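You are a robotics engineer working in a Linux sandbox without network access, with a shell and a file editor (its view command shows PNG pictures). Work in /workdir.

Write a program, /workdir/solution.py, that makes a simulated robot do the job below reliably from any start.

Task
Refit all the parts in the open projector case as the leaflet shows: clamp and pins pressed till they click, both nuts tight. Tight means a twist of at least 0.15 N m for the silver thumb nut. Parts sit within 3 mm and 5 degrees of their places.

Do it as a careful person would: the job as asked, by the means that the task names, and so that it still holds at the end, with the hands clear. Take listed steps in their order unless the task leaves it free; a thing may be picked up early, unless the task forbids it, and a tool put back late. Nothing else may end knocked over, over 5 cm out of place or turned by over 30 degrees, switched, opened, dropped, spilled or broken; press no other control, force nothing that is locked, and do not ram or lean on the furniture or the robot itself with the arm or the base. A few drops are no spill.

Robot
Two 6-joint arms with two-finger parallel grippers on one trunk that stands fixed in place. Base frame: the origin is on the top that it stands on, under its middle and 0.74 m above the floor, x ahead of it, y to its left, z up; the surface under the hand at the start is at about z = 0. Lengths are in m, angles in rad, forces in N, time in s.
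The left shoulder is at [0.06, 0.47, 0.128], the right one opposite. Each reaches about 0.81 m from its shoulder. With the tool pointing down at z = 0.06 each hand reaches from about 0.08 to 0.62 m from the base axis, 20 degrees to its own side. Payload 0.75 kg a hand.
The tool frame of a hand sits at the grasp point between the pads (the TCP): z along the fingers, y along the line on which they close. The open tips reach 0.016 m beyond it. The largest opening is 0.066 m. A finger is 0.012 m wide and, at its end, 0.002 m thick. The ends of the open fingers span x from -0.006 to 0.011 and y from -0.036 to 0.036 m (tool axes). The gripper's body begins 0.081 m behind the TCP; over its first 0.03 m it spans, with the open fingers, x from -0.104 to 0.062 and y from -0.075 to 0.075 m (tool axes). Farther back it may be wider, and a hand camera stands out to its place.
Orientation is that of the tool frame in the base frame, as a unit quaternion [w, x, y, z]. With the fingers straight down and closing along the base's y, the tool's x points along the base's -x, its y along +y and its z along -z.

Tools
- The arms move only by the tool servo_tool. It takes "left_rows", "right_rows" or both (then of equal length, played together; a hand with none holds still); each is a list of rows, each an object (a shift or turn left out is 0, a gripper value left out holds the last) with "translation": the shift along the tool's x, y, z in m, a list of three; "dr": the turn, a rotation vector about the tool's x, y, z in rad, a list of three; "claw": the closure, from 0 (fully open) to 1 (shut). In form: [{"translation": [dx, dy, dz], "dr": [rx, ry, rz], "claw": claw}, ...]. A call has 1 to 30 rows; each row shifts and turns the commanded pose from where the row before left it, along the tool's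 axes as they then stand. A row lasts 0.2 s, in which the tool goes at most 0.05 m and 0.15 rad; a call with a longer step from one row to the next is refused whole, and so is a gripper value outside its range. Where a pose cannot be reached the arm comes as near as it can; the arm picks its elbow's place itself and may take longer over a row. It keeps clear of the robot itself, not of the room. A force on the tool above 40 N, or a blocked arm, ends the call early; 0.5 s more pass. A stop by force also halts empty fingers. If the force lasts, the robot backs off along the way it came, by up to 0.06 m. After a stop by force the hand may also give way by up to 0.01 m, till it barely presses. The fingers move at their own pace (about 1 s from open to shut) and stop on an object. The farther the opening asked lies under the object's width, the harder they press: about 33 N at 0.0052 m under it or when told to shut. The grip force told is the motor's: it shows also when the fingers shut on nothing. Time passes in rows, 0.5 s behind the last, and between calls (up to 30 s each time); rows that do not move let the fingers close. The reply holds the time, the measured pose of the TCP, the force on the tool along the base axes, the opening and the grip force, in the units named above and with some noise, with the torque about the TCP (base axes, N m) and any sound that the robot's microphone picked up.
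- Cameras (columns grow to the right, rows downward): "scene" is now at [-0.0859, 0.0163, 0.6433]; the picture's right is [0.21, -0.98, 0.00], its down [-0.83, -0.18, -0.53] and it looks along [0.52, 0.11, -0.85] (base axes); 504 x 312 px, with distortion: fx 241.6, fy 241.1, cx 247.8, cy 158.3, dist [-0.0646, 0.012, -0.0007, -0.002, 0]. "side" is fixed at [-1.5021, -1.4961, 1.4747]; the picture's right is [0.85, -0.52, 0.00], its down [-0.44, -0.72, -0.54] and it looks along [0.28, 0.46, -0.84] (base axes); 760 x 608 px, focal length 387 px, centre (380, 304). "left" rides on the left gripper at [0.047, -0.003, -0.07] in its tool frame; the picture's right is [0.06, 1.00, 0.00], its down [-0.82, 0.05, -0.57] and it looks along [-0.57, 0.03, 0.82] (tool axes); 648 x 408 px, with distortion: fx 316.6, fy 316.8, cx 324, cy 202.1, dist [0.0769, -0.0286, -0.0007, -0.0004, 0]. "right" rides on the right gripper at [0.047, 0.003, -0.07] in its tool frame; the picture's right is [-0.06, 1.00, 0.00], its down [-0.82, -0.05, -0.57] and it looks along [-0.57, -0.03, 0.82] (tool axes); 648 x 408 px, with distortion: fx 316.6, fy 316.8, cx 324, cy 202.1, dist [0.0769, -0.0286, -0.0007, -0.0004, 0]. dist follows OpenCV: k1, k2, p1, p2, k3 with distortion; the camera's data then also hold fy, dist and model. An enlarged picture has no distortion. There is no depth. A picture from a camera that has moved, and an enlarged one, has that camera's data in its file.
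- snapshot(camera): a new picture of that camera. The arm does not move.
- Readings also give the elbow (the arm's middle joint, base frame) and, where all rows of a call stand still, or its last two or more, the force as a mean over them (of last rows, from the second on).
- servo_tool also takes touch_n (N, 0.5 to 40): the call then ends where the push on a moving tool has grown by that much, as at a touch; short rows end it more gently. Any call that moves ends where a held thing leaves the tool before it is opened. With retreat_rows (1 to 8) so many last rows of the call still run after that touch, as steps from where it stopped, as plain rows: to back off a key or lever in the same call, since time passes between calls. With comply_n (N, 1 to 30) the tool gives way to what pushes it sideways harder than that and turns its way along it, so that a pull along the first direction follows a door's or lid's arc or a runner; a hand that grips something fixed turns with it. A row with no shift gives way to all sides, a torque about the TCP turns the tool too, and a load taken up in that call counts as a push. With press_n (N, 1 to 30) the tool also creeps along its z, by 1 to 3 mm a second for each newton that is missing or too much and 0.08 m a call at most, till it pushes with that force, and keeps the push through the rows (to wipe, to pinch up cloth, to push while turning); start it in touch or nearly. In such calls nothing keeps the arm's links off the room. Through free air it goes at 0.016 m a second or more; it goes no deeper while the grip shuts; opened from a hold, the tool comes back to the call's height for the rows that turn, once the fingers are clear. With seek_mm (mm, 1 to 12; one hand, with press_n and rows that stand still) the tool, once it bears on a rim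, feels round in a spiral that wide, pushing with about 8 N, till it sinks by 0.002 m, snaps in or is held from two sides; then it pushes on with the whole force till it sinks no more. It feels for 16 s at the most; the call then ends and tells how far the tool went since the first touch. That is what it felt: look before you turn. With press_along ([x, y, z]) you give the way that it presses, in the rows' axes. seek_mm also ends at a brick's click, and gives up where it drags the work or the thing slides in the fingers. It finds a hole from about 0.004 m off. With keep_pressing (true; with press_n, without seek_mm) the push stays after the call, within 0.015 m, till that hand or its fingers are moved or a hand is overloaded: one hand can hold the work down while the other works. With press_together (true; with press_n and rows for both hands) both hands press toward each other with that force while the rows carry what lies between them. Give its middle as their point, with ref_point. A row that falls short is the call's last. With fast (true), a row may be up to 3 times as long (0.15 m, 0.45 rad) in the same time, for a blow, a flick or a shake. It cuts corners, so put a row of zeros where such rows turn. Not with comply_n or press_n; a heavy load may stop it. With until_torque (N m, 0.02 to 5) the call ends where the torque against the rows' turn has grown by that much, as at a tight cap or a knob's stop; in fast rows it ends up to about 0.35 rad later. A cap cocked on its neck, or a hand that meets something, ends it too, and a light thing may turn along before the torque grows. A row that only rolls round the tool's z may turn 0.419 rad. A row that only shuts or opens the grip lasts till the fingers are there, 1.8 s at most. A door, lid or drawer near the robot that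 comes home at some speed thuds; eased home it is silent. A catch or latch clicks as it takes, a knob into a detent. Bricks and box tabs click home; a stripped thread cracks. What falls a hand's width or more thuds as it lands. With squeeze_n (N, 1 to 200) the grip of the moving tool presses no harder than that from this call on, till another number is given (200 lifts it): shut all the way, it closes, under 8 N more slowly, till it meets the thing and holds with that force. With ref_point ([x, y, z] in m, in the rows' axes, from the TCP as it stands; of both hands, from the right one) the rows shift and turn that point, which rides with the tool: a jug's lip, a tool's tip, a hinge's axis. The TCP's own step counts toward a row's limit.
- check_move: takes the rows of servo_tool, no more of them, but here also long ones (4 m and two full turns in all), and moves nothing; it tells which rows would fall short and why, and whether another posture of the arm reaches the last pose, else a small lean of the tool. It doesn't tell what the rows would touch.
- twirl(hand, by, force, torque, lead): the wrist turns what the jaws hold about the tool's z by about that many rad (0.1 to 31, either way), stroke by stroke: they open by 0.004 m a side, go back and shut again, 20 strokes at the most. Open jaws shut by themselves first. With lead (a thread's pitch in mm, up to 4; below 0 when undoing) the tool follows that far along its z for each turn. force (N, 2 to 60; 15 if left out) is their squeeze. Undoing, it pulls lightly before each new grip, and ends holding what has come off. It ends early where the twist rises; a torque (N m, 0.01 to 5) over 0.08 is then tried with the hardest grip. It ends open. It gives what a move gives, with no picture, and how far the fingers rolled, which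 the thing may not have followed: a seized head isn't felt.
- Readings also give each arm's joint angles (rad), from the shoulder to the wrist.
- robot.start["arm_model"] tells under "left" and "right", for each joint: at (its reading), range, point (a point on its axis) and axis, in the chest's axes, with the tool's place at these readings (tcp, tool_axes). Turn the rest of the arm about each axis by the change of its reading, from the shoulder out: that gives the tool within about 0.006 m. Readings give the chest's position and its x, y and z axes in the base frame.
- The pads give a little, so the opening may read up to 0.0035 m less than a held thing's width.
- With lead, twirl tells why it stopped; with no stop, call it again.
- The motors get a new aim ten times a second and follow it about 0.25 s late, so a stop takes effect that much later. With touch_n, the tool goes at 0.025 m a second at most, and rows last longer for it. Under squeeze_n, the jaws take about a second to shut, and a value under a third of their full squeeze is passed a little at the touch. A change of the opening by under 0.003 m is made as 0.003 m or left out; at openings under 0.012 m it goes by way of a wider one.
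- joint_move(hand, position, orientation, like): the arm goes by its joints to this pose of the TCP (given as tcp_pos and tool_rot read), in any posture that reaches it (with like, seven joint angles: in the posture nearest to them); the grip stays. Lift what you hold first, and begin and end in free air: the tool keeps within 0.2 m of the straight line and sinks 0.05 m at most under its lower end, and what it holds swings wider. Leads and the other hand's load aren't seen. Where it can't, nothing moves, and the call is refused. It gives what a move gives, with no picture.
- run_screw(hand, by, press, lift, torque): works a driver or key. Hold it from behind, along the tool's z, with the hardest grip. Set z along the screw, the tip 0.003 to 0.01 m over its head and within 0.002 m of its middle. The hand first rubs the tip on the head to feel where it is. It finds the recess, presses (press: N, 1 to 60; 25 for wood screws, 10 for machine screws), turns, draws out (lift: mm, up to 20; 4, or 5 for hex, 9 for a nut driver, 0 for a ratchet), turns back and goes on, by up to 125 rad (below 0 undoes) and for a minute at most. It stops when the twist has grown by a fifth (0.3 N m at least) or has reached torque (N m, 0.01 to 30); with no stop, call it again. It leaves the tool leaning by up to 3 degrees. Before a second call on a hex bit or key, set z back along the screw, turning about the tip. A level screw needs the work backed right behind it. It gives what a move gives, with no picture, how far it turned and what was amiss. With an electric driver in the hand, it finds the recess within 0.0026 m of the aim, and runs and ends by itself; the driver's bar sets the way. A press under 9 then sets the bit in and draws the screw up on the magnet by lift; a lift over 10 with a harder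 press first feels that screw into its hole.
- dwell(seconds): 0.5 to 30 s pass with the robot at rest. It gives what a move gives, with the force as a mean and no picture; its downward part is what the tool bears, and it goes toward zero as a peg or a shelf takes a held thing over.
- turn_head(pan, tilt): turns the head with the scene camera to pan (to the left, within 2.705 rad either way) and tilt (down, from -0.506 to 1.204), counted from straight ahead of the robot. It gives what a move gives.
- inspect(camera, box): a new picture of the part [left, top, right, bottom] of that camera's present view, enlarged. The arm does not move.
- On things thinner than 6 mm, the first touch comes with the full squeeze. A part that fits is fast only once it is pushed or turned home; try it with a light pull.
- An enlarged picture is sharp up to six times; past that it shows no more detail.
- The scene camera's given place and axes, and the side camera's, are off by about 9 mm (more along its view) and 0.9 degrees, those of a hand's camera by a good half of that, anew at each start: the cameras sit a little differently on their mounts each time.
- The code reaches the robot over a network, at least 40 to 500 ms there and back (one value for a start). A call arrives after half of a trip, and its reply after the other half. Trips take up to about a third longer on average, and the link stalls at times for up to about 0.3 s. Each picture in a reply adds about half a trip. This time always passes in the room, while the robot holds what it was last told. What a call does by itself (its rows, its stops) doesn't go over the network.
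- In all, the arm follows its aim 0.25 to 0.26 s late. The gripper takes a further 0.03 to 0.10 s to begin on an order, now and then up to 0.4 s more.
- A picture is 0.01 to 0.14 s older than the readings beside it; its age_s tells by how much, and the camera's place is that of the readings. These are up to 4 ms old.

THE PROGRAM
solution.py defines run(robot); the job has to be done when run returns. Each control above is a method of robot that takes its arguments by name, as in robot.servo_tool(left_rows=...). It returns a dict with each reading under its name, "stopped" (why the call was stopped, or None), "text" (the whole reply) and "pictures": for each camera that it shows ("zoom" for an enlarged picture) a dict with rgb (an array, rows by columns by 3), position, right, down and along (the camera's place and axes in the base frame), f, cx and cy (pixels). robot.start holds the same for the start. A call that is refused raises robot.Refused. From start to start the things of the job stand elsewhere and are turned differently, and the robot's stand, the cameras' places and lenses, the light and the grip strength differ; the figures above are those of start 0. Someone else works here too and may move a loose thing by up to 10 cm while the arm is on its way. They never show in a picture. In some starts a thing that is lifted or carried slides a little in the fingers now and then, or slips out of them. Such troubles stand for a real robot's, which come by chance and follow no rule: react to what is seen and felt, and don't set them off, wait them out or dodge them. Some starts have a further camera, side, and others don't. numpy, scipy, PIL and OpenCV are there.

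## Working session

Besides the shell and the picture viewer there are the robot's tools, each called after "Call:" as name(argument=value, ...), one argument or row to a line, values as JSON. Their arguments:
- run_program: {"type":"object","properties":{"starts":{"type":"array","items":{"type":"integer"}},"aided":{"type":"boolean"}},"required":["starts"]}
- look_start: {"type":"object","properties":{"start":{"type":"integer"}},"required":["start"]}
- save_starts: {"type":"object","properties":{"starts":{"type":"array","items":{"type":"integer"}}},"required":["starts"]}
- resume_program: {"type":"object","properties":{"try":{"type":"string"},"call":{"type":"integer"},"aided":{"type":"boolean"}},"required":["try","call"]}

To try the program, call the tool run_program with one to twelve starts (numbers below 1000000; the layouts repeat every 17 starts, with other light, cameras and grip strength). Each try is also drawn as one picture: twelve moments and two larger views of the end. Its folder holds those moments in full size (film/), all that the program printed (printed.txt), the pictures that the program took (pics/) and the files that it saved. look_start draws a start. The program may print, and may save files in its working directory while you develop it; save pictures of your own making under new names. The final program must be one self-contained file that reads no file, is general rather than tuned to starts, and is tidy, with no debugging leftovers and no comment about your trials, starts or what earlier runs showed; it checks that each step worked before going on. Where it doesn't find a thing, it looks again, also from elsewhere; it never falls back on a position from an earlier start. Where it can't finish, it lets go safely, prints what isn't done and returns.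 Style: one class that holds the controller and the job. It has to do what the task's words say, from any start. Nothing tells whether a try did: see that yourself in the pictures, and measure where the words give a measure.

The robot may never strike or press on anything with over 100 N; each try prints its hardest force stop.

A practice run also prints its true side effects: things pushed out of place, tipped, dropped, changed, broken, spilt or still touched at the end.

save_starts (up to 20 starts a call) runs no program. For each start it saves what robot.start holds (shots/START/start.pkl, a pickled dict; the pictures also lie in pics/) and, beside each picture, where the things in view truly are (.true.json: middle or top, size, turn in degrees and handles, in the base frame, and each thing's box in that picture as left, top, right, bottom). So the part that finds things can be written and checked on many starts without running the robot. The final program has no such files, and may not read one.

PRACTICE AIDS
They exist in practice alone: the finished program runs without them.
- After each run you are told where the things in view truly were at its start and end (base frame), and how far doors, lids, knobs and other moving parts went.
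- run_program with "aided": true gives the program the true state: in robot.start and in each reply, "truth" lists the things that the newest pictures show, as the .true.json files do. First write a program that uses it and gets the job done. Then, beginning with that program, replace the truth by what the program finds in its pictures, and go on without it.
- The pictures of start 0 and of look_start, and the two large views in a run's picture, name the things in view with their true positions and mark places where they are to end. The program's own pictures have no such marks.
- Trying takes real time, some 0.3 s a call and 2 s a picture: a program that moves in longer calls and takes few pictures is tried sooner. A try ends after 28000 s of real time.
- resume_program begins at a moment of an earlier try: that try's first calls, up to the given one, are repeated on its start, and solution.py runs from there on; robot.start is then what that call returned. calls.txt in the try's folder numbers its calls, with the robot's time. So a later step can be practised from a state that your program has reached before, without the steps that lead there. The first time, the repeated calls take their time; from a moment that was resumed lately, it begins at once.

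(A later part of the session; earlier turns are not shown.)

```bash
        self.slide(arm, tool_at(arm, arm.q), free=False)

    def screw_down(self, arm, T):
        for _ in range(6):
            reply = self.call('twirl', hand=arm.hand, by=25, force=20, torque=0.25, lead=0.8)
            self.lose_track(arm)
            if reply['stopped']:
                break

    def check_place(self, arm, part):
        self.look_at(arm, part, 1.5, 2)

    # ------------------------------------------------------------ the job

    def get_ready(self):
        for arm in self.arms[::-1]:
            self.slide(arm, shift(0, 0, max(0, 290 - arm.command[2, 3])) @ tool_at(arm, arm.q), 30)
            self.park(arm)
        self.survey()
        for arm in self.arms[::-1]:
            self.calibrate_arm(arm)

    def refit(self, part):
        for _ in range(8):
            if part.done:
                return
            step = self.plan(part)
            if step is None:
                raise Trouble(f'there is no way to bring the {part.name} to its place')
            step.action(part, step)
E
cat > make.py <<'E'
import re,sys
HEAD='''"""Refits the parts of an open projector case with two arms, going by the cameras alone."""
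import heapq
import itertools
from functools import partial
from types import SimpleNamespace as Record

import cv2
import numpy as np
from scipy.spatial import ConvexHull, cKDTree
from scipy.spatial.transform import Rotation
'''
def source():
    out=HEAD
    for f in 'geom vision kin scenery parts detect job1 job2 job3 job4'.split():
        s=re.sub(r'^(from \S+ import .*|import \S+)\n','',open(f'/workdir/dev/{f}.py').read(),flags=re.M).strip('\n')
        out+=('\n' if s.startswith('    ') else '\n\n')+s+'\n'
    return out
if __name__=='__main__':
    s=source(); open('/workdir/dev/core.py','w').write(s)
    if len(sys.argv)>1: open('/workdir/solution.py','w').write(s if sys.argv[1]=='final' else s+'\n\n'+open('/workdir/dev/trace.txt').read()+open(f'/workdir/dev/{sys.argv[1]}.txt').read())
    print(len(s.splitlines()),'lines')
E
sed -i 's/^OPEN = 66.0/OPEN, HOVER = 66.0, 55.0/' job1.py; python make.py
cat > t32.py <<'E'
from views import load,named,time,pickle
from core import *
import sys
def job(run):
    log=load(run); J=Refitter(Record(start=log[0][2])); J.note(named(log,'whole')[0]['state'])
    J.scene,J.case.T,Ts,J.leaflet.T,J.rack.T,J.mat.T,J.walls,J.strange=pickle.load(open(f'../runs/{run}/stock.pkl','rb'))
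    for p,T in zip(J.parts,Ts): p.T=T
    return J
def one(run):
    J=job(run); msg=run[9:]; 
    for p in J.parts:
        t=time.time(); d=''
        for k in range(7):
            if p.T is None: d+='?'; break
            s=J.plan(p)
            if s is None: d+='NONE'; break
            n=s.action.__name__; a=s.arm; d+=f"{dict(pick_up='p',put_down='d',hand_over='h',fit_in='f')[n]}{a.hand[0].upper()}"+(f"{np.degrees(np.arccos(min(1,-s.T[2,2]))):.0f}" if s.T[2,2]>-.96 and n!='hand_over' else '')+(f"({s.cost:.0f})" if s.cost>6 else '')
            for b in J.arms: b.part=None
            p.T=s.P
            if n in('pick_up','hand_over'): a.part,a.hold,a.width=p,inverse(s.grasp.T),s.grasp.width
            if n=='fit_in': break
        for b in J.arms: b.part=None
        p.T=J.case.T@p.place
        if d!='pLfL' or time.time()-t>5: msg+=f' {p.name[:3] if not p.kind.round else p.name[-3:]}:{d}'+(f'[{time.time()-t:.0f}s]' if time.time()-t>5 else '')
    print(msg,flush=True)
RUNS=[f'009_start{s}' for s in range(9)]+['010_start9','010_start10']
if __name__=='__main__':
    J=job(RUNS[0]); print({p.name:len(J.grasps(p.kind)) for p in J.parts})
    from multiprocessing import Pool
    Pool(2).map(one,[RUNS[int(a)] for a in sys.argv[1:]] or RUNS,1)
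E
export OMP_NUM_THREADS=1 OPENBLAS_NUM_THREADS=1; time timeout 550 python t32.py 0 6
```

```text
1983 lines
{'funnel': 96, 'lamp block': 128, 'blue lens': 78, 'red glass': 78, 'green panel': 78, 'yellow lens': 78, 'lens barrel': 115, 'mirror': 120, 'clamp': 138, 'fan': 64, 'filter': 80, 'power board': 224, 'first speaker': 36, 'second speaker': 36, 'main board': 62, 'first pin': 25, 'second pin': 25, 'cover': 55, 'first nut': 20, 'second nut': 20}multiprocessing.pool.RemoteTraceback: 
"""
Traceback (most recent call last):
  File "/workdir/dev/t32.py", line 15, in one
    s=J.plan(p)
  File "/workdir/dev/core.py", line 1739, in plan
    seats = {state: self.seat(*state, part, points) for state in states}
             ^^^^^^^^^^^^^^^^^^^^^^^^^^^^^^^^^^^^^^
TypeError: unhashable type: 'types.SimpleNamespace'
"""

The above exception was the direct cause of the following exception:

Traceback (most recent call last):
  File "/workdir/dev/t32.py", line 30, in <module>
    Pool(2).map(one,[RUNS[int(a)] for a in sys.argv[1:]] or RUNS,1)
    ~~~~~~~~~~~^^^^^^^^^^^^^^^^^^^^^^^^^^^^^^^^^^^^^^^^^^^^^^^^^^^^
TypeError: unhashable type: 'types.SimpleNamespace'

real	0m5.736s
user	0m6.306s
sys	0m0.155s
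```

```bash
cd /workdir/dev; ls; wc -l geom.py vision.py kin.py scenery.py parts.py detect.py job*.py; cat make.py; cat geom.py; cat kin.py
```

```text
__pycache__
base.py
bundle.py
cal.py
casefit.pkl
casemodel.py
core.py
detect.py
dev2.py
geom.py
job1.py
job2.py
job3.py
job4.py
kin.py
make.py
parts.py
pf.py
pm.py
scenecam.pkl
scenery.py
t1.py
t10.py
t11.py
t12.py
t13.py
t14.py
t15.py
t16.py
t17.py
t18.py
t19.py
t2.py
t20.py
t21.py
t22.py
t23.py
t24.py
t25.py
t26.py
t27.py
t28.py
t29.py
t3.py
t30.py
t31.py
t32.py
t4.py
t5.py
t6.py
t7.py
t8.py
t9.py
views.py
vision.py
vision_old.py
   156 geom.py
   340 vision.py
   121 kin.py
   200 scenery.py
   128 parts.py
   110 detect.py
   298 job1.py
   265 job2.py
   159 job3.py
   208 job4.py
  1985 total
import re,sys
HEAD='''"""Refits the parts of an open projector case with two arms, going by the cameras alone."""
import heapq
import itertools
from functools import partial
from types import SimpleNamespace as Record

import cv2
import numpy as np
from scipy.spatial import ConvexHull, cKDTree
from scipy.spatial.transform import Rotation
'''
def source():
    out=HEAD
    for f in 'geom vision kin scenery parts detect job1 job2 job3 job4'.split():
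        s=re.sub(r'^(from \S+ import .*|import \S+)\n','',open(f'/workdir/dev/{f}.py').read(),flags=re.M).strip('\n')
        out+=('\n' if s.startswith('    ') else '\n\n')+s+'\n'
    return out
if __name__=='__main__':
    s=source(); open('/workdir/dev/core.py','w').write(s)
    if len(sys.argv)>1: open('/workdir/solution.py','w').write(s if sys.argv[1]=='final' else s+'\n\n'+open('/workdir/dev/trace.txt').read()+open(f'/workdir/dev/{sys.argv[1]}.txt').read())
    print(len(s.splitlines()),'lines')
import itertools
from types import SimpleNamespace as Record

import cv2
import numpy as np
from scipy.spatial import ConvexHull, cKDTree
from scipy.spatial.transform import Rotation


# ---------------------------------------------------------------- rigid motions

def pose(rotation=None, place=(0, 0, 0)):
    T = np.eye(4)
    if rotation is not None:
        T[:3, :3] = rotation
    T[:3, 3] = place
    return T


def shift(x, y, z):
    return pose(None, (x, y, z))


def rotation_of(vector):
    return cv2.Rodrigues(np.array(vector, float))[0]


def vector_of(rotation):
    return Rotation.from_matrix(rotation).as_rotvec()


def turn(axis, degrees):
    return pose(rotation_of(np.eye(3)['xyz'.index(axis)] * np.radians(degrees)))


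def inverse(T):
    return pose(T[:3, :3].T, -T[:3, :3].T @ T[:3, 3])


def apply(T, points):
    return np.asarray(points, float) @ T[:3, :3].T + T[:3, 3]


def nudge(step):
    """The motion for a step of six numbers: shift, then rotation vector."""
    return pose(rotation_of(step[3:]), step[:3])


def step_of(T):
    return np.r_[T[:3, 3], vector_of(T[:3, :3])]


def skew(v):
    return np.array([[0, -v[2], v[1]], [v[2], 0, -v[0]], [-v[1], v[0], 0]])


def adjoint(T):
    """Maps a small step in the frame T to the same step in the frame that T is given in."""
    R = T[:3, :3]
    return np.block([[R, skew(T[:3, 3]) @ R], [np.zeros((3, 3)), R]])


def spread(mm, degrees):
    """Covariance of a pose from the deviations of its shift and turn."""
    return np.diag(np.r_[np.broadcast_to(mm, 3), np.radians(np.broadcast_to(degrees, 3))] ** 2.0)


def unit(v):
    v = np.asarray(v, float)
    return v / (np.linalg.norm(v, axis=-1, keepdims=True) + 1e-12)


def angle(A, B):
    """Degrees between two orientations."""
    return np.degrees(np.arccos(np.clip((np.trace(A[:3, :3].T @ B[:3, :3]) - 1) / 2, -1, 1)))


# ---------------------------------------------------------------- shapes
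# A shape is a list of closed pieces, each (corners, faces, colour).

def loft(rings, colour, closed=False):
    """Skins rings that have equally many corners."""
    n, count = len(rings[0]), len(rings)
    faces = [[k * n + i, k * n + (i + 1) % n, (k + 1) % count * n + (i + 1) % n, (k + 1) % count * n + i]
             for k in range(count if closed else count - 1) for i in range(n)]
    if not closed:
        faces += [list(range(n))[::-1], list(range((count - 1) * n, count * n))]
    return [(np.concatenate(rings).astype(float), faces, colour)]


def prism(outline, axis, low, high, colour):
    """An outline in the two other axes, drawn out along one."""
    return loft([np.insert(np.array(outline, float), 'xyz'.index(axis), v, 1) for v in (low, high)], colour)


def box(x0, x1, y0, y1, z0, z1, colour):
    return prism([(x0, y0), (x1, y0), (x1, y1), (x0, y1)], 'z', z0, z1, colour)


def lathe(profile, colour, centre=(0, 0), axis='z', hollow=False, sides=24):
    """A profile of (radius, height) pairs, turned about an axis."""
    a = np.arange(sides) * 2 * np.pi / sides
    circle = np.c_[np.cos(a), np.sin(a)]
    return loft([np.insert(circle * r + centre, 'xyz'.index(axis), h, 1) for r, h in profile], colour, hollow)


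def rod(radius, low, high, colour, centre=(0, 0), axis='z', sides=24):
    return lathe([(radius, low), (radius, high)], colour, centre, axis, False, sides)


def tube(inner, outer, low, high, colour, centre=(0, 0), axis='z', sides=24):
    return lathe([(inner, low), (outer, low), (outer, high), (inner, high)], colour, centre, axis, True, sides)


def moved(shape, T):
    return [(apply(T, corners), faces, colour) for corners, faces, colour in shape]


def mirrored(shape, axis):
    """The shape and its mirror image."""
    return shape + moved(shape, np.diag(1.0 - 2 * (np.arange(4) == 'xyz'.index(axis))))


def build(shape, spacing=1.0):
    """Makes a model of a shape: its faces, and points along its edges."""
    corners, faces, normals, colours, edges = [], [], [], [], []
    for points, polygons, colour in shape:
        base = sum(map(len, corners))
        areas = np.array([np.cross(points[p], np.roll(points[p], -1, 0)).sum(0) for p in polygons])
        outward = np.sign(sum(a @ points[p[0]] for a, p in zip(areas, polygons)))
        open_edges = {}
        for polygon, area in zip(polygons, areas):
            for i, j in zip(polygon, polygon[1:] + polygon[:1]):
                other = open_edges.setdefault((min(i, j), max(i, j)), len(faces))
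                if other != len(faces):
                    edges.append((base + i, base + j, other, len(faces)))
            faces.append(np.array(polygon) + base)
            normals.append(unit(area * outward))
            colours.append(colour)
        corners.append(points)
    corners, normals, edges = np.concatenate(corners), np.array(normals), np.array(edges)
    along = corners[edges[:, 1]] - corners[edges[:, 0]]
    counts = np.maximum(1, np.round(np.linalg.norm(along, axis=1) / spacing)).astype(int)
    which = np.repeat(np.arange(len(edges)), counts)
    share = (np.arange(len(which)) - np.repeat(np.cumsum(counts) - counts, counts) + 0.5) / counts[which]
    sides = edges[which, 2:]
    palette = list(dict.fromkeys(colours))
    middle = (corners.min(0) + corners.max(0)) / 2
    return Record(shape=shape, corners=corners, faces=faces, normals=normals, colours=np.array(colours, float),
                  palette=palette, kinds=np.array([palette.index(colour) for colour in colours]), templates={},
                  middle=middle, radius=np.linalg.norm(corners - middle, axis=1).max(),
                  anchors=corners[[f[0] for f in faces]], flat=np.concatenate(faces),
                  starts=np.cumsum([0] + [len(f) for f in faces[:-1]]),
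                  points=corners[edges[which, 0]] + along[which] * share[:, None], tangents=unit(along)[which],
                  sides=sides, sharp=(normals[sides[:, 0]] * normals[sides[:, 1]]).sum(1) < 0.91,
                  ends=edges[which, :2], share=share)
from geom import *


# ---------------------------------------------------------------- the arms

def arm_of(description, chest):
    """An arm's axes with all joints at zero, from the robot's description of it."""
    used = [i for i, axis in enumerate(description['axis']) if np.any(axis)]
    points = (np.array(description['point'])[used] + chest) * 1000
    axes, angles = unit(np.array(description['axis'])[used]), np.array(description['at'])[used]
    tool = shift(*(np.array(description['tcp']) + chest) * 1000)
    for j in range(6):
        back = shift(*points[j]) @ pose(rotation_of(-axes[j] * angles[j])) @ shift(*-points[j])
        points[j + 1:], axes[j + 1:], tool = apply(back, points[j + 1:]), axes[j + 1:] @ back[:3, :3].T, back @ tool
    return Record(used=used, signs=np.round(axes.sum(1)), limits=np.array(description['range'])[used],
                  shoulder=points[1], upper=points[2] - points[1], fore=points[4, 2] - points[2, 2],
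                  reach=tool[2, 3] - points[4, 2])


def links(arm, q):
    """The frames behind each of the six joints; the last one stands at the TCP."""
    offsets = (arm.shoulder, (0, 0, 0), arm.upper, (0, 0, arm.fore), (0, 0, 0), (0, 0, arm.reach))
    T, frames = np.eye(4), []
    for offset, axis, value in zip(offsets, (2, 1, 1, 2, 1, 2), q * arm.signs):
        c, s, (i, j) = np.cos(value), np.sin(value), ((axis + 1) % 3, (axis + 2) % 3)
        joint = shift(*offset)
        joint[i, i], joint[i, j], joint[j, i], joint[j, j] = c, -s, s, c
        T = T @ joint
        frames.append(T)
    return frames


def jacobian(arm, q):
    """The tool's step, in its own frame, for a turn of each joint."""
    frames = links(arm, q)
    back = inverse(frames[5])
    return np.array([adjoint(back @ T)[:, 3 + axis] for T, axis in zip(frames, (2, 1, 1, 2, 1, 2))]).T * arm.signs


def joints_for(arm, T, near=None):
    """Joint angles, elbow up, for a tool pose: those next to `near`, else with the wrist unflipped.
    They may lie beyond the limits; None if the pose is out of reach."""
    x, y, z = T[:3, 3] - arm.reach * T[:3, 2] - arm.shoulder
    out, upper = np.hypot(x, y), np.hypot(*arm.upper[::2])
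    bend = (out ** 2 + z ** 2 - upper ** 2 - arm.fore ** 2) / (2 * upper * arm.fore)
    if abs(bend) >= 1:
        return None
    bend, kink, waist = np.arccos(bend), np.arctan2(*arm.upper[::2]), np.arctan2(y, x)
    lean = np.arctan2(out, z) - np.arctan2(arm.fore * np.sin(bend), upper + arm.fore * np.cos(bend))
    R = rotation_of((0, -lean - bend, 0)) @ rotation_of((0, 0, -waist)) @ T[:3, :3]
    q = np.array([waist, lean - kink, bend + kink, np.arctan2(R[1, 2], R[0, 2]), np.arccos(np.clip(R[2, 2], -1, 1)),
                  np.arctan2(R[2, 1], -R[2, 0])]) * arm.signs
    if near is None:
        return q
    options = [near + (p - near + np.pi) % (2 * np.pi) - np.pi
               for p in (q, q * (1, 1, 1, 1, -1, 1) + (0, 0, 0, np.pi, 0, np.pi))]
    return min(options, key=lambda p: np.abs(p - near).sum())


def gravity_loads(arm, q):
    """Rough torques of the arm's own weight about its joints, in N m."""
    frames = links(arm, q)
    masses = ((1, arm.upper * (0.3, 0, 0.7), 0.8), (2, (0, 0, 120), 0.7), (3, (0, 0, -30), 0.4),
              (5, (-5, 0, -110), 0.9))
    loads = np.zeros(6)
    for link, centre, mass in masses:
        place = apply(frames[link], centre)
        for j, axis in enumerate((2, 1, 1, 2, 1, 2)[:link + 1]):
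            lever = place - frames[j][:3, 3]
            loads[j] += (lever[0] * frames[j][1, axis] - lever[1] * frames[j][0, axis]) * mass * 0.00981
    return loads * arm.signs


# An arm's errors: offsets of its joints, its camera's mount, its base, and the joints' sag under its weight.
ERRORS = np.r_[np.radians([2.5] * 6), 4, 4, 9, np.radians([0.7] * 3), 15, 15, 2, np.radians([0.3, 0.3, 1.5]),
               np.radians([0.001, 0.1, 0.15, 0.4, 0.4, 0.001])]


def true_joints(arm, q):
    return q + arm.errors[:6] + arm.errors[18:] * gravity_loads(arm, q)


def tool_at(arm, q):
    """Where the tool truly is when the joints read q."""
    return nudge(arm.errors[12:18]) @ links(arm, true_joints(arm, q))[5]


def mount_of(arm):
    return arm.mount @ nudge(arm.errors[6:12])


def readings_for(arm, T, near=None):
    """What the joints read when the tool is truly at T; None if it is out of reach."""
    q = joints_for(arm, inverse(nudge(arm.errors[12:18])) @ T, near)
    return None if q is None else 2 * q - true_joints(arm, q)


def camera_slopes(arm, q):
    """The camera's pose, and its step for a change of each error. Without q: its pose on the tool."""
    mount, H = mount_of(arm), np.zeros((6, 24))
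    H[:, 6:12] = np.eye(6)
    if q is None:
        return mount, H
    camera = tool_at(arm, q) @ mount
    H[:, :6], H[:, 12:18] = adjoint(inverse(mount)) @ jacobian(arm, true_joints(arm, q)), adjoint(inverse(camera))
    H[:, 18:] = H[:, :6] * gravity_loads(arm, q)
    return camera, H


def calibrate(arm):
    """Fits an arm's errors to its sightings, each (joint readings, camera pose, covariance)."""
    for _ in range(3):
        information, pull = np.diag(ERRORS ** -2), -arm.errors / ERRORS ** 2
        for q, seen, covariance in arm.sightings:
            camera, H = camera_slopes(arm, q)
            miss, weight = step_of(inverse(camera) @ seen), np.linalg.inv(covariance)
            if len(arm.sightings) > 6:
                weight /= 1 + miss @ weight @ miss / 40
            information, pull = information + H.T @ weight @ H, pull + H.T @ weight @ miss
        arm.covariance = np.linalg.inv(information)
        arm.errors = arm.errors + arm.covariance @ pull
```

```bash
cd /workdir/dev; cat vision.py
```

```text
from geom import *


# ---------------------------------------------------------------- pictures and models in them

WOOD = (180, 137, 88)


def make_view(rgb, f, centre, T, cast=1.0):
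    """A picture without distortion, taken from the camera pose T, with its light evened out on the table's wood.
    Where it shows too little wood, the camera's colour cast is taken as given."""
    sample = rgb[::4, ::4].reshape(-1, 3) * cast + 1.0
    warmth, redness = np.log(sample[:, 0] / sample[:, 2]), np.log(sample[:, 0] / sample[:, 1])
    wood = (np.abs(warmth - 0.76) < 0.22) & (np.abs(redness - 0.39 * warmth) < 0.09) & (sample[:, 0] > 60)
    gain = cast * np.full(3, 165 / np.percentile(sample.mean(1), 90))
    if wood.mean() > 0.06:
        gain = WOOD / np.percentile(sample[wood], 60, axis=0)
        gain = cast * gain.mean() * np.clip(gain / gain.mean(), 0.88, 1.13)
    light = np.log(cv2.GaussianBlur(rgb.astype(np.float32), (0, 0), 0.8) * gain.astype(np.float32) + np.float32(20))
    return Record(rgb=rgb, light=light, f=f, centre=np.array(centre, float), T=T, size=np.array(rgb.shape[1::-1]),
                  cast=gain / gain.mean() if wood.mean() > 0.35 else cast, maps={}, arm=None)


def likeness(light, colour):
    """How well pixels go with a colour in any likely shade (0 to 1). A mirror's colour is unknown: not a number."""
    if np.isnan(colour[0]):
        return 1 - 0.4 * likeness(light, WOOD)
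    if colour == WOOD:
        red, green, blue = np.moveaxis(np.log(np.exp(light) - 18), -1, 0)
        off = ((red - blue - 0.76) / 0.2) ** 2 + ((red - green - 0.385 * (red - blue)) / 0.055) ** 2
        return 1 / (1 + (off + (np.maximum(4.3 - red, 0) / 0.2) ** 2) ** 3)
    tone = np.log(np.array(colour, np.float32) + 20)
    level, hue = light.mean(-1), tone - tone.mean()
    tint = light - level[..., None]
    depth = np.clip(tint @ hue / (hue @ hue + 1e-6), 0.62, 1.45)
    off = ((tint - depth[..., None] * hue) ** 2).sum(-1) / (0.11 ** 2 + 0.2 ** 2 * (hue @ hue))
    shade = np.maximum(np.abs(level - tone.mean() + 0.15) - 0.45, 0) / 0.2
    return 1 / (1 + 0.25 * (off + shade ** 2) ** 2)


def project(view, points):
    """Pixels of points given in the camera's frame."""
    return points[..., :2] / np.maximum(points[..., 2:], 1e-3) * view.f + view.centre


def pixels(view, points):
    return project(view, apply(inverse(view.T), points))


def rays(view, uv):
    uv = (np.asarray(uv, float) - view.centre) / view.f
    return np.concatenate([uv, np.ones_like(uv[..., :1])], -1) @ view.T[:3, :3].T


def on_level(view, uv, z):
    """Where the lines of sight through pixels reach the height z."""
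    ray = rays(view, uv)
    return view.T[:3, 3] + ray * (z - view.T[2, 3]) / np.minimum(ray[..., 2:], -1e-3)


def cut_near(polygon, near):
    out = []
    for a, b in zip(polygon, np.roll(polygon, -1, 0)):
        if a[2] >= near:
            out.append(a)
        if (a[2] >= near) != (b[2] >= near):
            out.append(a + (b - a) * (near - a[2]) / (b[2] - a[2]))
    return np.array(out)


def render(view, things, under=None):
    """Draws (model, pose) pairs, over an earlier drawing if given. Face 0 is the background."""
    width, height = view.size
    if under is None:
        face, nearness = np.zeros((height, width), np.int32), np.zeros((height, width), np.float32)
        normals, colours, owners = [np.array([[0, 0, 1.0]])], [np.full((1, 3), np.nan)], [[-1]]
    else:
        face, nearness = under.face.copy(), under.nearness.copy()
        normals, colours, owners = [under.normals], [under.colours], [np.full(len(under.normals), -1)]
    xs = ((np.arange(width) - view.centre[0]) / view.f).astype(np.float32)
    ys = ((np.arange(height) - view.centre[1]) / view.f).astype(np.float32)[:, None]
    firsts = []
    for index, (model, T) in enumerate(things):
        first = sum(map(len, normals))
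        firsts.append(first)
        normals.append(model.normals @ T[:3, :3].T)
        colours.append(model.colours)
        owners.append(np.full(len(model.faces), index))
        M = inverse(view.T) @ T
        corners, facing = apply(M, model.corners), model.normals @ M[:3, :3].T
        offset = (facing * apply(M, model.anchors)).sum(1)
        uv = project(view, corners)
        low, high = (op.reduceat(np.c_[uv, corners[:, 2]][model.flat], model.starts) for op in (np.minimum, np.maximum))
        cut = low[:, 2] < 8
        inside = (high[:, :2] >= 0).all(1) & (low[:, :2] < view.size).all(1)
        planes = (facing / np.minimum(offset, -1e-6)[:, None]).astype(np.float32)
        for k in np.flatnonzero((offset < -1e-3) & (high[:, 2] > 8) & (inside | cut)):
            outline = project(view, cut_near(corners[model.faces[k]], 8)) if cut[k] else uv[model.faces[k]]
            lo, hi = (outline.min(0), outline.max(0)) if cut[k] else (low[k], high[k])
            x0, y0 = max(int(lo[0]), 0), max(int(lo[1]), 0)
            x1, y1 = min(int(hi[0]) + 2, width), min(int(hi[1]) + 2, height)
            if x1 <= x0 or y1 <= y0:
                continue
            mask = np.zeros((y1 - y0, x1 - x0), np.uint8)
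            cv2.fillPoly(mask, [((outline - (x0, y0)) * 16).astype(np.int32)], 1, shift=4)
            a, b, c = planes[k]
            depth = np.minimum(a * xs[x0:x1] + (b * ys[y0:y1] + c), np.float32(1 / max(low[k, 2], 8)))
            win = (mask > 0) & (depth > nearness[y0:y1, x0:x1])
            nearness[y0:y1, x0:x1][win] = depth[win]
            face[y0:y1, x0:x1][win] = first + k
    normals, colours = np.concatenate(normals), np.concatenate(colours)
    return Record(face=face, nearness=nearness, normals=normals, colours=colours, firsts=firsts,
                  owner=np.concatenate(owners), tone=np.log(colours * (0.7 + 0.3 * normals[:, 2:]) + 20))


def window(view, model, T, under=None):
    """The part of a view, and of a drawing of it, that a model takes up."""
    uv = pixels(view, apply(T, model.corners))
    low = np.clip(uv.min(0) - 12, 0, view.size - 2).astype(int)
    high = np.clip(uv.max(0) + 12, low + 2, view.size).astype(int)
    area = np.s_[low[1]:high[1], low[0]:high[0]]
    if under is not None:
        under = Record(**{**vars(under), 'face': under.face[area], 'nearness': under.nearness[area]})
    return Record(f=view.f, T=view.T, centre=view.centre - low, size=high - low, corner=low, area=area), under


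def outline(view, model, T, under=None, gap=4.0):
    """The points of a model's edges that should show in a view, about `gap` pixels apart."""
    view, under = window(view, model, T, under)
    drawn = render(view, [(model, T)], under)
    M = inverse(view.T) @ T
    front = (model.normals * (apply(inverse(M), np.zeros(3)) - model.anchors)).sum(1) > 0
    a, b = front[model.sides].T
    index = np.flatnonzero(np.where(model.sharp, a | b, a != b))
    points = apply(M, model.points[index])
    uv = project(view, points)
    keep = (points[:, 2] > 10) & (uv > 4).all(1) & (uv < view.size - 5).all(1)
    index, points, uv = index[keep], points[keep], uv[keep]
    along = (project(view, points + 0.01 * model.tangents[index] @ M[:3, :3].T) - uv) * 100
    across = unit(along)[:, ::-1] * (1, -1)
    faces, depths = [], []
    for side in (-1.6, 1.6):
        u, v = np.round(uv + side * across).astype(int).T
        faces.append(drawn.face[v, u])
        depths.append(1 / np.maximum(drawn.nearness[v, u], 1e-5) - points[:, 2])
    slack = 0.6 + 5 * points[:, 2] / view.f
    own = [(face[:, None] == model.sides[index] + drawn.firsts[0]).any(1) for face in faces]
    close = [(np.abs(depth) < slack) & (drawn.owner[face] == 0) for face, depth in zip(faces, depths)]
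    seen = (own[0] | own[1] | ((close[0] | close[1]) & ~model.sharp[index]))
    seen &= (own[0] | (depths[0] > -slack)) & (own[1] | (depths[1] > -slack))
    contrast = drawn.tone[faces[1]] - drawn.tone[faces[0]]
    differs = ((drawn.normals[faces[0]] * drawn.normals[faces[1]]).sum(1) < 0.95) \
        | ~(np.abs(contrast).max(1) < 0.1) | (np.abs(depths[0] - depths[1]) > 2 * slack)
    keep = np.flatnonzero(seen & differs & (np.linalg.norm(along, axis=1) > 0.2 * view.f / points[:, 2]))
    cell = np.c_[uv[keep] // gap, np.round(across[keep] * np.sign(across[keep] @ (1, 0.3))[:, None] * 1.5)]
    keep = keep[np.unique(cell @ (1e7, 1e3, 10, 1), return_index=True)[1]]
    return Record(index=index[keep], points=model.points[index[keep]], uv=uv[keep] + view.corner,
                  across=across[keep], contrast=np.nan_to_num(contrast[keep]), drawn=drawn, window=view)


def slopes(view, T, points, across):
    """How many pixels edge points move across their edges for a small step of the model."""
    M = inverse(view.T) @ T
    p = apply(M, points)
    pull = np.c_[across, -(across * p[:, :2]).sum(1) / p[:, 2]] * (view.f / p[:, 2:]) @ M[:3, :3]
    return np.c_[pull, np.cross(points, pull)]


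def edges_near(view, line, reach, most=5):
    """The strongest steps of brightness across each edge point: their offsets and strengths (0 to 1)."""
    offsets = np.arange(-reach - 2, reach + 3, dtype=np.float32)
    centre = line.uv[:, None] + offsets[:, None] * line.across[:, None]
    along = (line.across[:, ::-1] * (1, -1))[:, None]
    profile = sum(cv2.remap(view.light, (centre + t * along).astype(np.float32), None, cv2.INTER_LINEAR,
                            borderMode=cv2.BORDER_REPLICATE) for t in (-1.5, 0, 1.5)) / 3
    slope = (profile[:, 2:] - profile[:, :-2]) / 2
    size = np.sqrt((slope ** 2).mean(2))
    left, mid, right = size[:, :-2], size[:, 1:-1], size[:, 2:]
    place = offsets[2:-2] + 0.5 * (right - left) / np.maximum(2 * mid - left - right, 1e-6)
    agree = (unit(slope[:, 1:-1]) * unit(line.contrast)[:, None]).sum(2)
    sure = np.clip(np.linalg.norm(line.contrast, axis=1) / 0.4, 0, 1)[:, None]
    strength = mid ** 2 / (mid ** 2 + 0.022 ** 2) * (1 - 0.42 * sure * (1 - agree)) * ((mid >= left) & (mid > right))
    best = np.argsort(-strength * (1 - 0.3 * np.abs(offsets[2:-2]) / reach), 1)[:, :most]
    strength = np.take_along_axis(strength, best, 1)
    return np.take_along_axis(place, best, 1) * (strength > 0), strength


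def settle_edges(J, places, strengths, prior, drift, widths):
    """The step that lays edge points on the steps found near them, by annealed soft matching."""
    step, information = np.zeros(J.shape[1]), prior
    for width in widths:
        error = places - (J @ step)[:, None]
        match = strengths * np.exp(-0.5 * (error / width) ** 2)
        match /= match.sum(1, keepdims=True) + 0.25
        weight, pull = match.sum(1) / (width * 2) ** 2, (match * error).sum(1) / (width * 2) ** 2
        information = J.T @ (J * weight[:, None]) + prior
        step += np.linalg.solve(information, J.T @ pull - prior @ (drift + step))
    return step, information


def fit(views, model, T, covariance, reaches=(8, 4), unders=None, expected=None, gap=4.0):
    """Refines a model's pose on the edges in views. The pose is expected at `expected` (else T),
    with the given covariance in the model's frame."""
    expected = T if expected is None else expected
    prior = np.linalg.inv(covariance)
    for reach in reaches:
        rows = []
        for view, under in zip(views, unders or [None] * len(views)):
            line = outline(view, model, T, under, gap)
            if len(line.uv):
                rows.append((slopes(view, T, line.points, line.across), *edges_near(view, line, reach)))
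        if not rows:
            return Record(T=T, covariance=covariance, score=0.0, count=0)
        J, places, strengths = map(np.concatenate, zip(*rows))
        step, information = settle_edges(J, places, strengths, prior, step_of(inverse(expected) @ T),
                                         np.geomspace(reach / 2.2, 0.7, 14))
        T = T @ nudge(step)
    hit = (strengths * np.exp(-0.5 * ((places - (J @ step)[:, None]) / 0.9) ** 2)).max(1)
    return Record(T=T, covariance=np.linalg.inv(information), score=hit.mean(), count=len(hit))


def colour_match(view, model, T, under=None):
    """How well a model's colours go with a view, and the share of the model that is not hidden there."""
    part, under = window(view, model, T, under)
    drawn = render(part, [(model, T)], under)
    seen = drawn.owner[drawn.face] == 0
    if seen.sum() < 20:
        return 0.0, 0.0
    every = 1 + seen.sum() // 3000
    light, kinds = view.light[part.area][seen][::every], model.kinds[drawn.face[seen][::every] - drawn.firsts[0]]
    match = sum(likeness(light[kinds == k], model.palette[k]).sum() for k in np.unique(kinds)) / len(kinds)
    hull = cv2.convexHull(pixels(view, apply(T, model.corners)).astype(np.float32))
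    frame = (np.array([(0, 0), (1, 0), (1, 1), (0, 1)]) * view.size).astype(np.float32)
    framed = cv2.intersectConvexConvex(hull, frame)[0] / max(cv2.contourArea(hull), 1)
    return float(match), framed * seen.sum() / np.count_nonzero(render(part, [(model, T)]).face)


# ---------------------------------------------------------------- finding things

def shrunk(picture, scale):
    return cv2.blur(picture, (scale | 1, scale | 1))[::scale, ::scale]


def edge_maps(view, scale):
    """For 8 directions, how clearly the picture has such an edge at each of its `scale` times larger pixels."""
    if 'edges' not in view.maps:
        gx, gy = (cv2.Sobel(view.light, cv2.CV_32F, *d, scale=1 / 8) for d in ((1, 0), (0, 1)))
        best = (gx ** 2 + gy ** 2).argmax(2)[..., None]
        gx, gy = (np.take_along_axis(g, best, 2)[..., 0] for g in (gx, gy))
        size = gx ** 2 + gy ** 2
        size, direction = size / (size + 0.035 ** 2), np.arctan2(gy, gx)
        view.maps['edges'] = [(size * np.cos(direction - np.float32(k * np.pi / 8)) ** 10 * 255).astype(np.uint8)
                              for k in range(8)]
    if scale not in view.maps:
        wide = np.ones((scale | 1, scale | 1))
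        view.maps[scale] = [cv2.GaussianBlur(cv2.dilate(m, wide)[::scale, ::scale], (0, 0), 0.8)
                            for m in view.maps['edges']]
    return view.maps[scale]


def colour_map(view, colour, scale):
    key = (scale, *np.nan_to_num(colour))
    if key not in view.maps:
        view.maps[key] = (likeness(shrunk(view.light, scale), colour) * 255).astype(np.uint8)
    return view.maps[key]


def template(model, direction):
    """Points on a model's edges and faces that show from about this direction in its frame."""
    key = tuple(np.round(unit(direction) * 4.5))
    if key not in model.templates:
        along = -unit(key)
        right = unit(np.cross(along, (0.31, 0.53, 0.79)))
        T = pose(np.c_[right, np.cross(along, right), along], model.middle - 8 * model.radius * along)
        half = int(70 + 0.8 * min(model.radius, 200))
        view = Record(f=7.5 * half, centre=np.array([half + 10.0] * 2), size=np.array([2 * half + 20] * 2), T=T)
        line = outline(view, model, np.eye(4), gap=5)
        edge = line.index[np.linspace(0, len(line.index) - 1, min(len(line.index), half)).astype(int)]
        v, u = np.nonzero(cv2.erode((line.drawn.face > 0).astype(np.uint8), np.ones((3, 3))))
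        v, u = (a[(np.arange(48) * len(a) / 48).astype(int)] for a in (v, u))
        inner = T[:3, 3] + rays(line.window, np.c_[u, v]) / line.drawn.nearness[v, u][:, None]
        model.templates[key] = Record(points=np.r_[model.points[edge], inner], tangents=model.tangents[edge],
                                      kinds=model.kinds[line.drawn.face[v, u] - 1])
    return model.templates[key]


def search(view, model, rests, spots, reach, grain=2.5):
    """Tries a model in each of the poses `rests`, carried over the table to within `reach` pixels of each of the
    pixels `spots`. Gives the best (score, pose) of each try, the best first. `grain` is the step in mm."""
    if not len(spots):
        return []
    far = np.median(apply(inverse(view.T), on_level(view, spots, 0))[:, 2])
    scale = int(np.clip(round(grain * view.f / far), 2, 10))
    r = int(np.ceil(reach / scale))
    maps = np.array(edge_maps(view, scale) + [colour_map(view, c, scale) for c in model.palette])
    maps = np.pad(maps, ((0, 0), (2 * r + 1, 2 * r + 1), (2 * r + 1, 2 * r + 1)), constant_values=40)
    patches = np.lib.stride_tricks.sliding_window_view(maps, (2 * r + 1, 2 * r + 1), (1, 2))
    last, back, found = np.array(patches.shape[:0:-1][2:]) - 1, inverse(view.T), []
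    for rest in rests:
        middle = apply(rest, model.middle)
        for spot, place in zip(spots, on_level(view, spots, middle[2])):
            M = back @ shift(*(place - middle)) @ rest
            shape = template(model, -M[:3, :3].T @ M[:3, 3] - model.middle)
            points, n = apply(M, shape.points), len(shape.tangents)
            along = shape.tangents @ M[:3, :3].T
            along = along[:, :2] - points[:n, :2] * (along[:, 2:] / points[:n, 2:])
            layers = np.r_[np.round(np.arctan2(along[:, 0], -along[:, 1]) * 8 / np.pi).astype(int) % 8, shape.kinds + 8]
            u, v = np.clip(np.round(project(view, points) / scale).astype(int) + r + 1, 0, last).T
            answers = patches[layers, v, u]
            score = answers[:n].sum(0, np.uint16).astype(np.float32) * answers[n:].sum(0, np.uint16)
            j, i = divmod(int(score.argmax()), 2 * r + 1)
            found.append((score[j, i] / (n * len(shape.kinds) * 255 ** 2), spot + (np.array([i, j]) - r) * scale, rest))
    found.sort(key=lambda f: -f[0])
    return [(score, shift(*(on_level(view, uv, apply(rest, model.middle)[2]) - apply(rest, model.middle))) @ rest)
            for score, uv, rest in found[:300]]


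def spots_in(view, wanted, reach):
    """Pixels, twice `reach` apart, that cover the wanted part of a view."""
    near = cv2.dilate(wanted.astype(np.uint8), np.ones((2 * reach + 1, 2 * reach + 1)))[reach::2 * reach, reach::2 * reach]
    return np.argwhere(near)[:, ::-1] * 2.0 * reach + reach


def mosaic(whole, tiles):
    """One picture, its focal length and centre, from enlarged parts of the picture `whole`."""
    def mapping(picture, f, centre):
        k = f / picture['f']
        return np.c_[np.eye(2) * k, centre - k * (np.array([picture['cx'], picture['cy']]) - 0.5)]

    k = np.median([tile['f'] for tile in tiles]) / whole['f']
    f, centre = k * whole['f'], k * np.array([whole['cx'], whole['cy']]) - 0.5
    size = tuple(int(k * n) for n in whole['rgb'].shape[1::-1])
    rgb = cv2.warpAffine(whole['rgb'], mapping(whole, f, centre), size, borderMode=cv2.BORDER_REPLICATE)
    for tile in tiles:
        M = mapping(tile, f, centre)
        inside = cv2.warpAffine(np.ones(tile['rgb'].shape[:2], np.uint8), M, size, flags=cv2.INTER_NEAREST) > 0
        if inside.any():
            sharp = cv2.warpAffine(tile['rgb'], M, size, flags=cv2.INTER_CUBIC, borderMode=cv2.BORDER_REPLICATE)[inside]
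            rgb[inside] = np.clip(sharp * (rgb[inside].mean(0) / (sharp.mean(0) + 1e-3)), 0, 255)
    return rgb, f, centre
```

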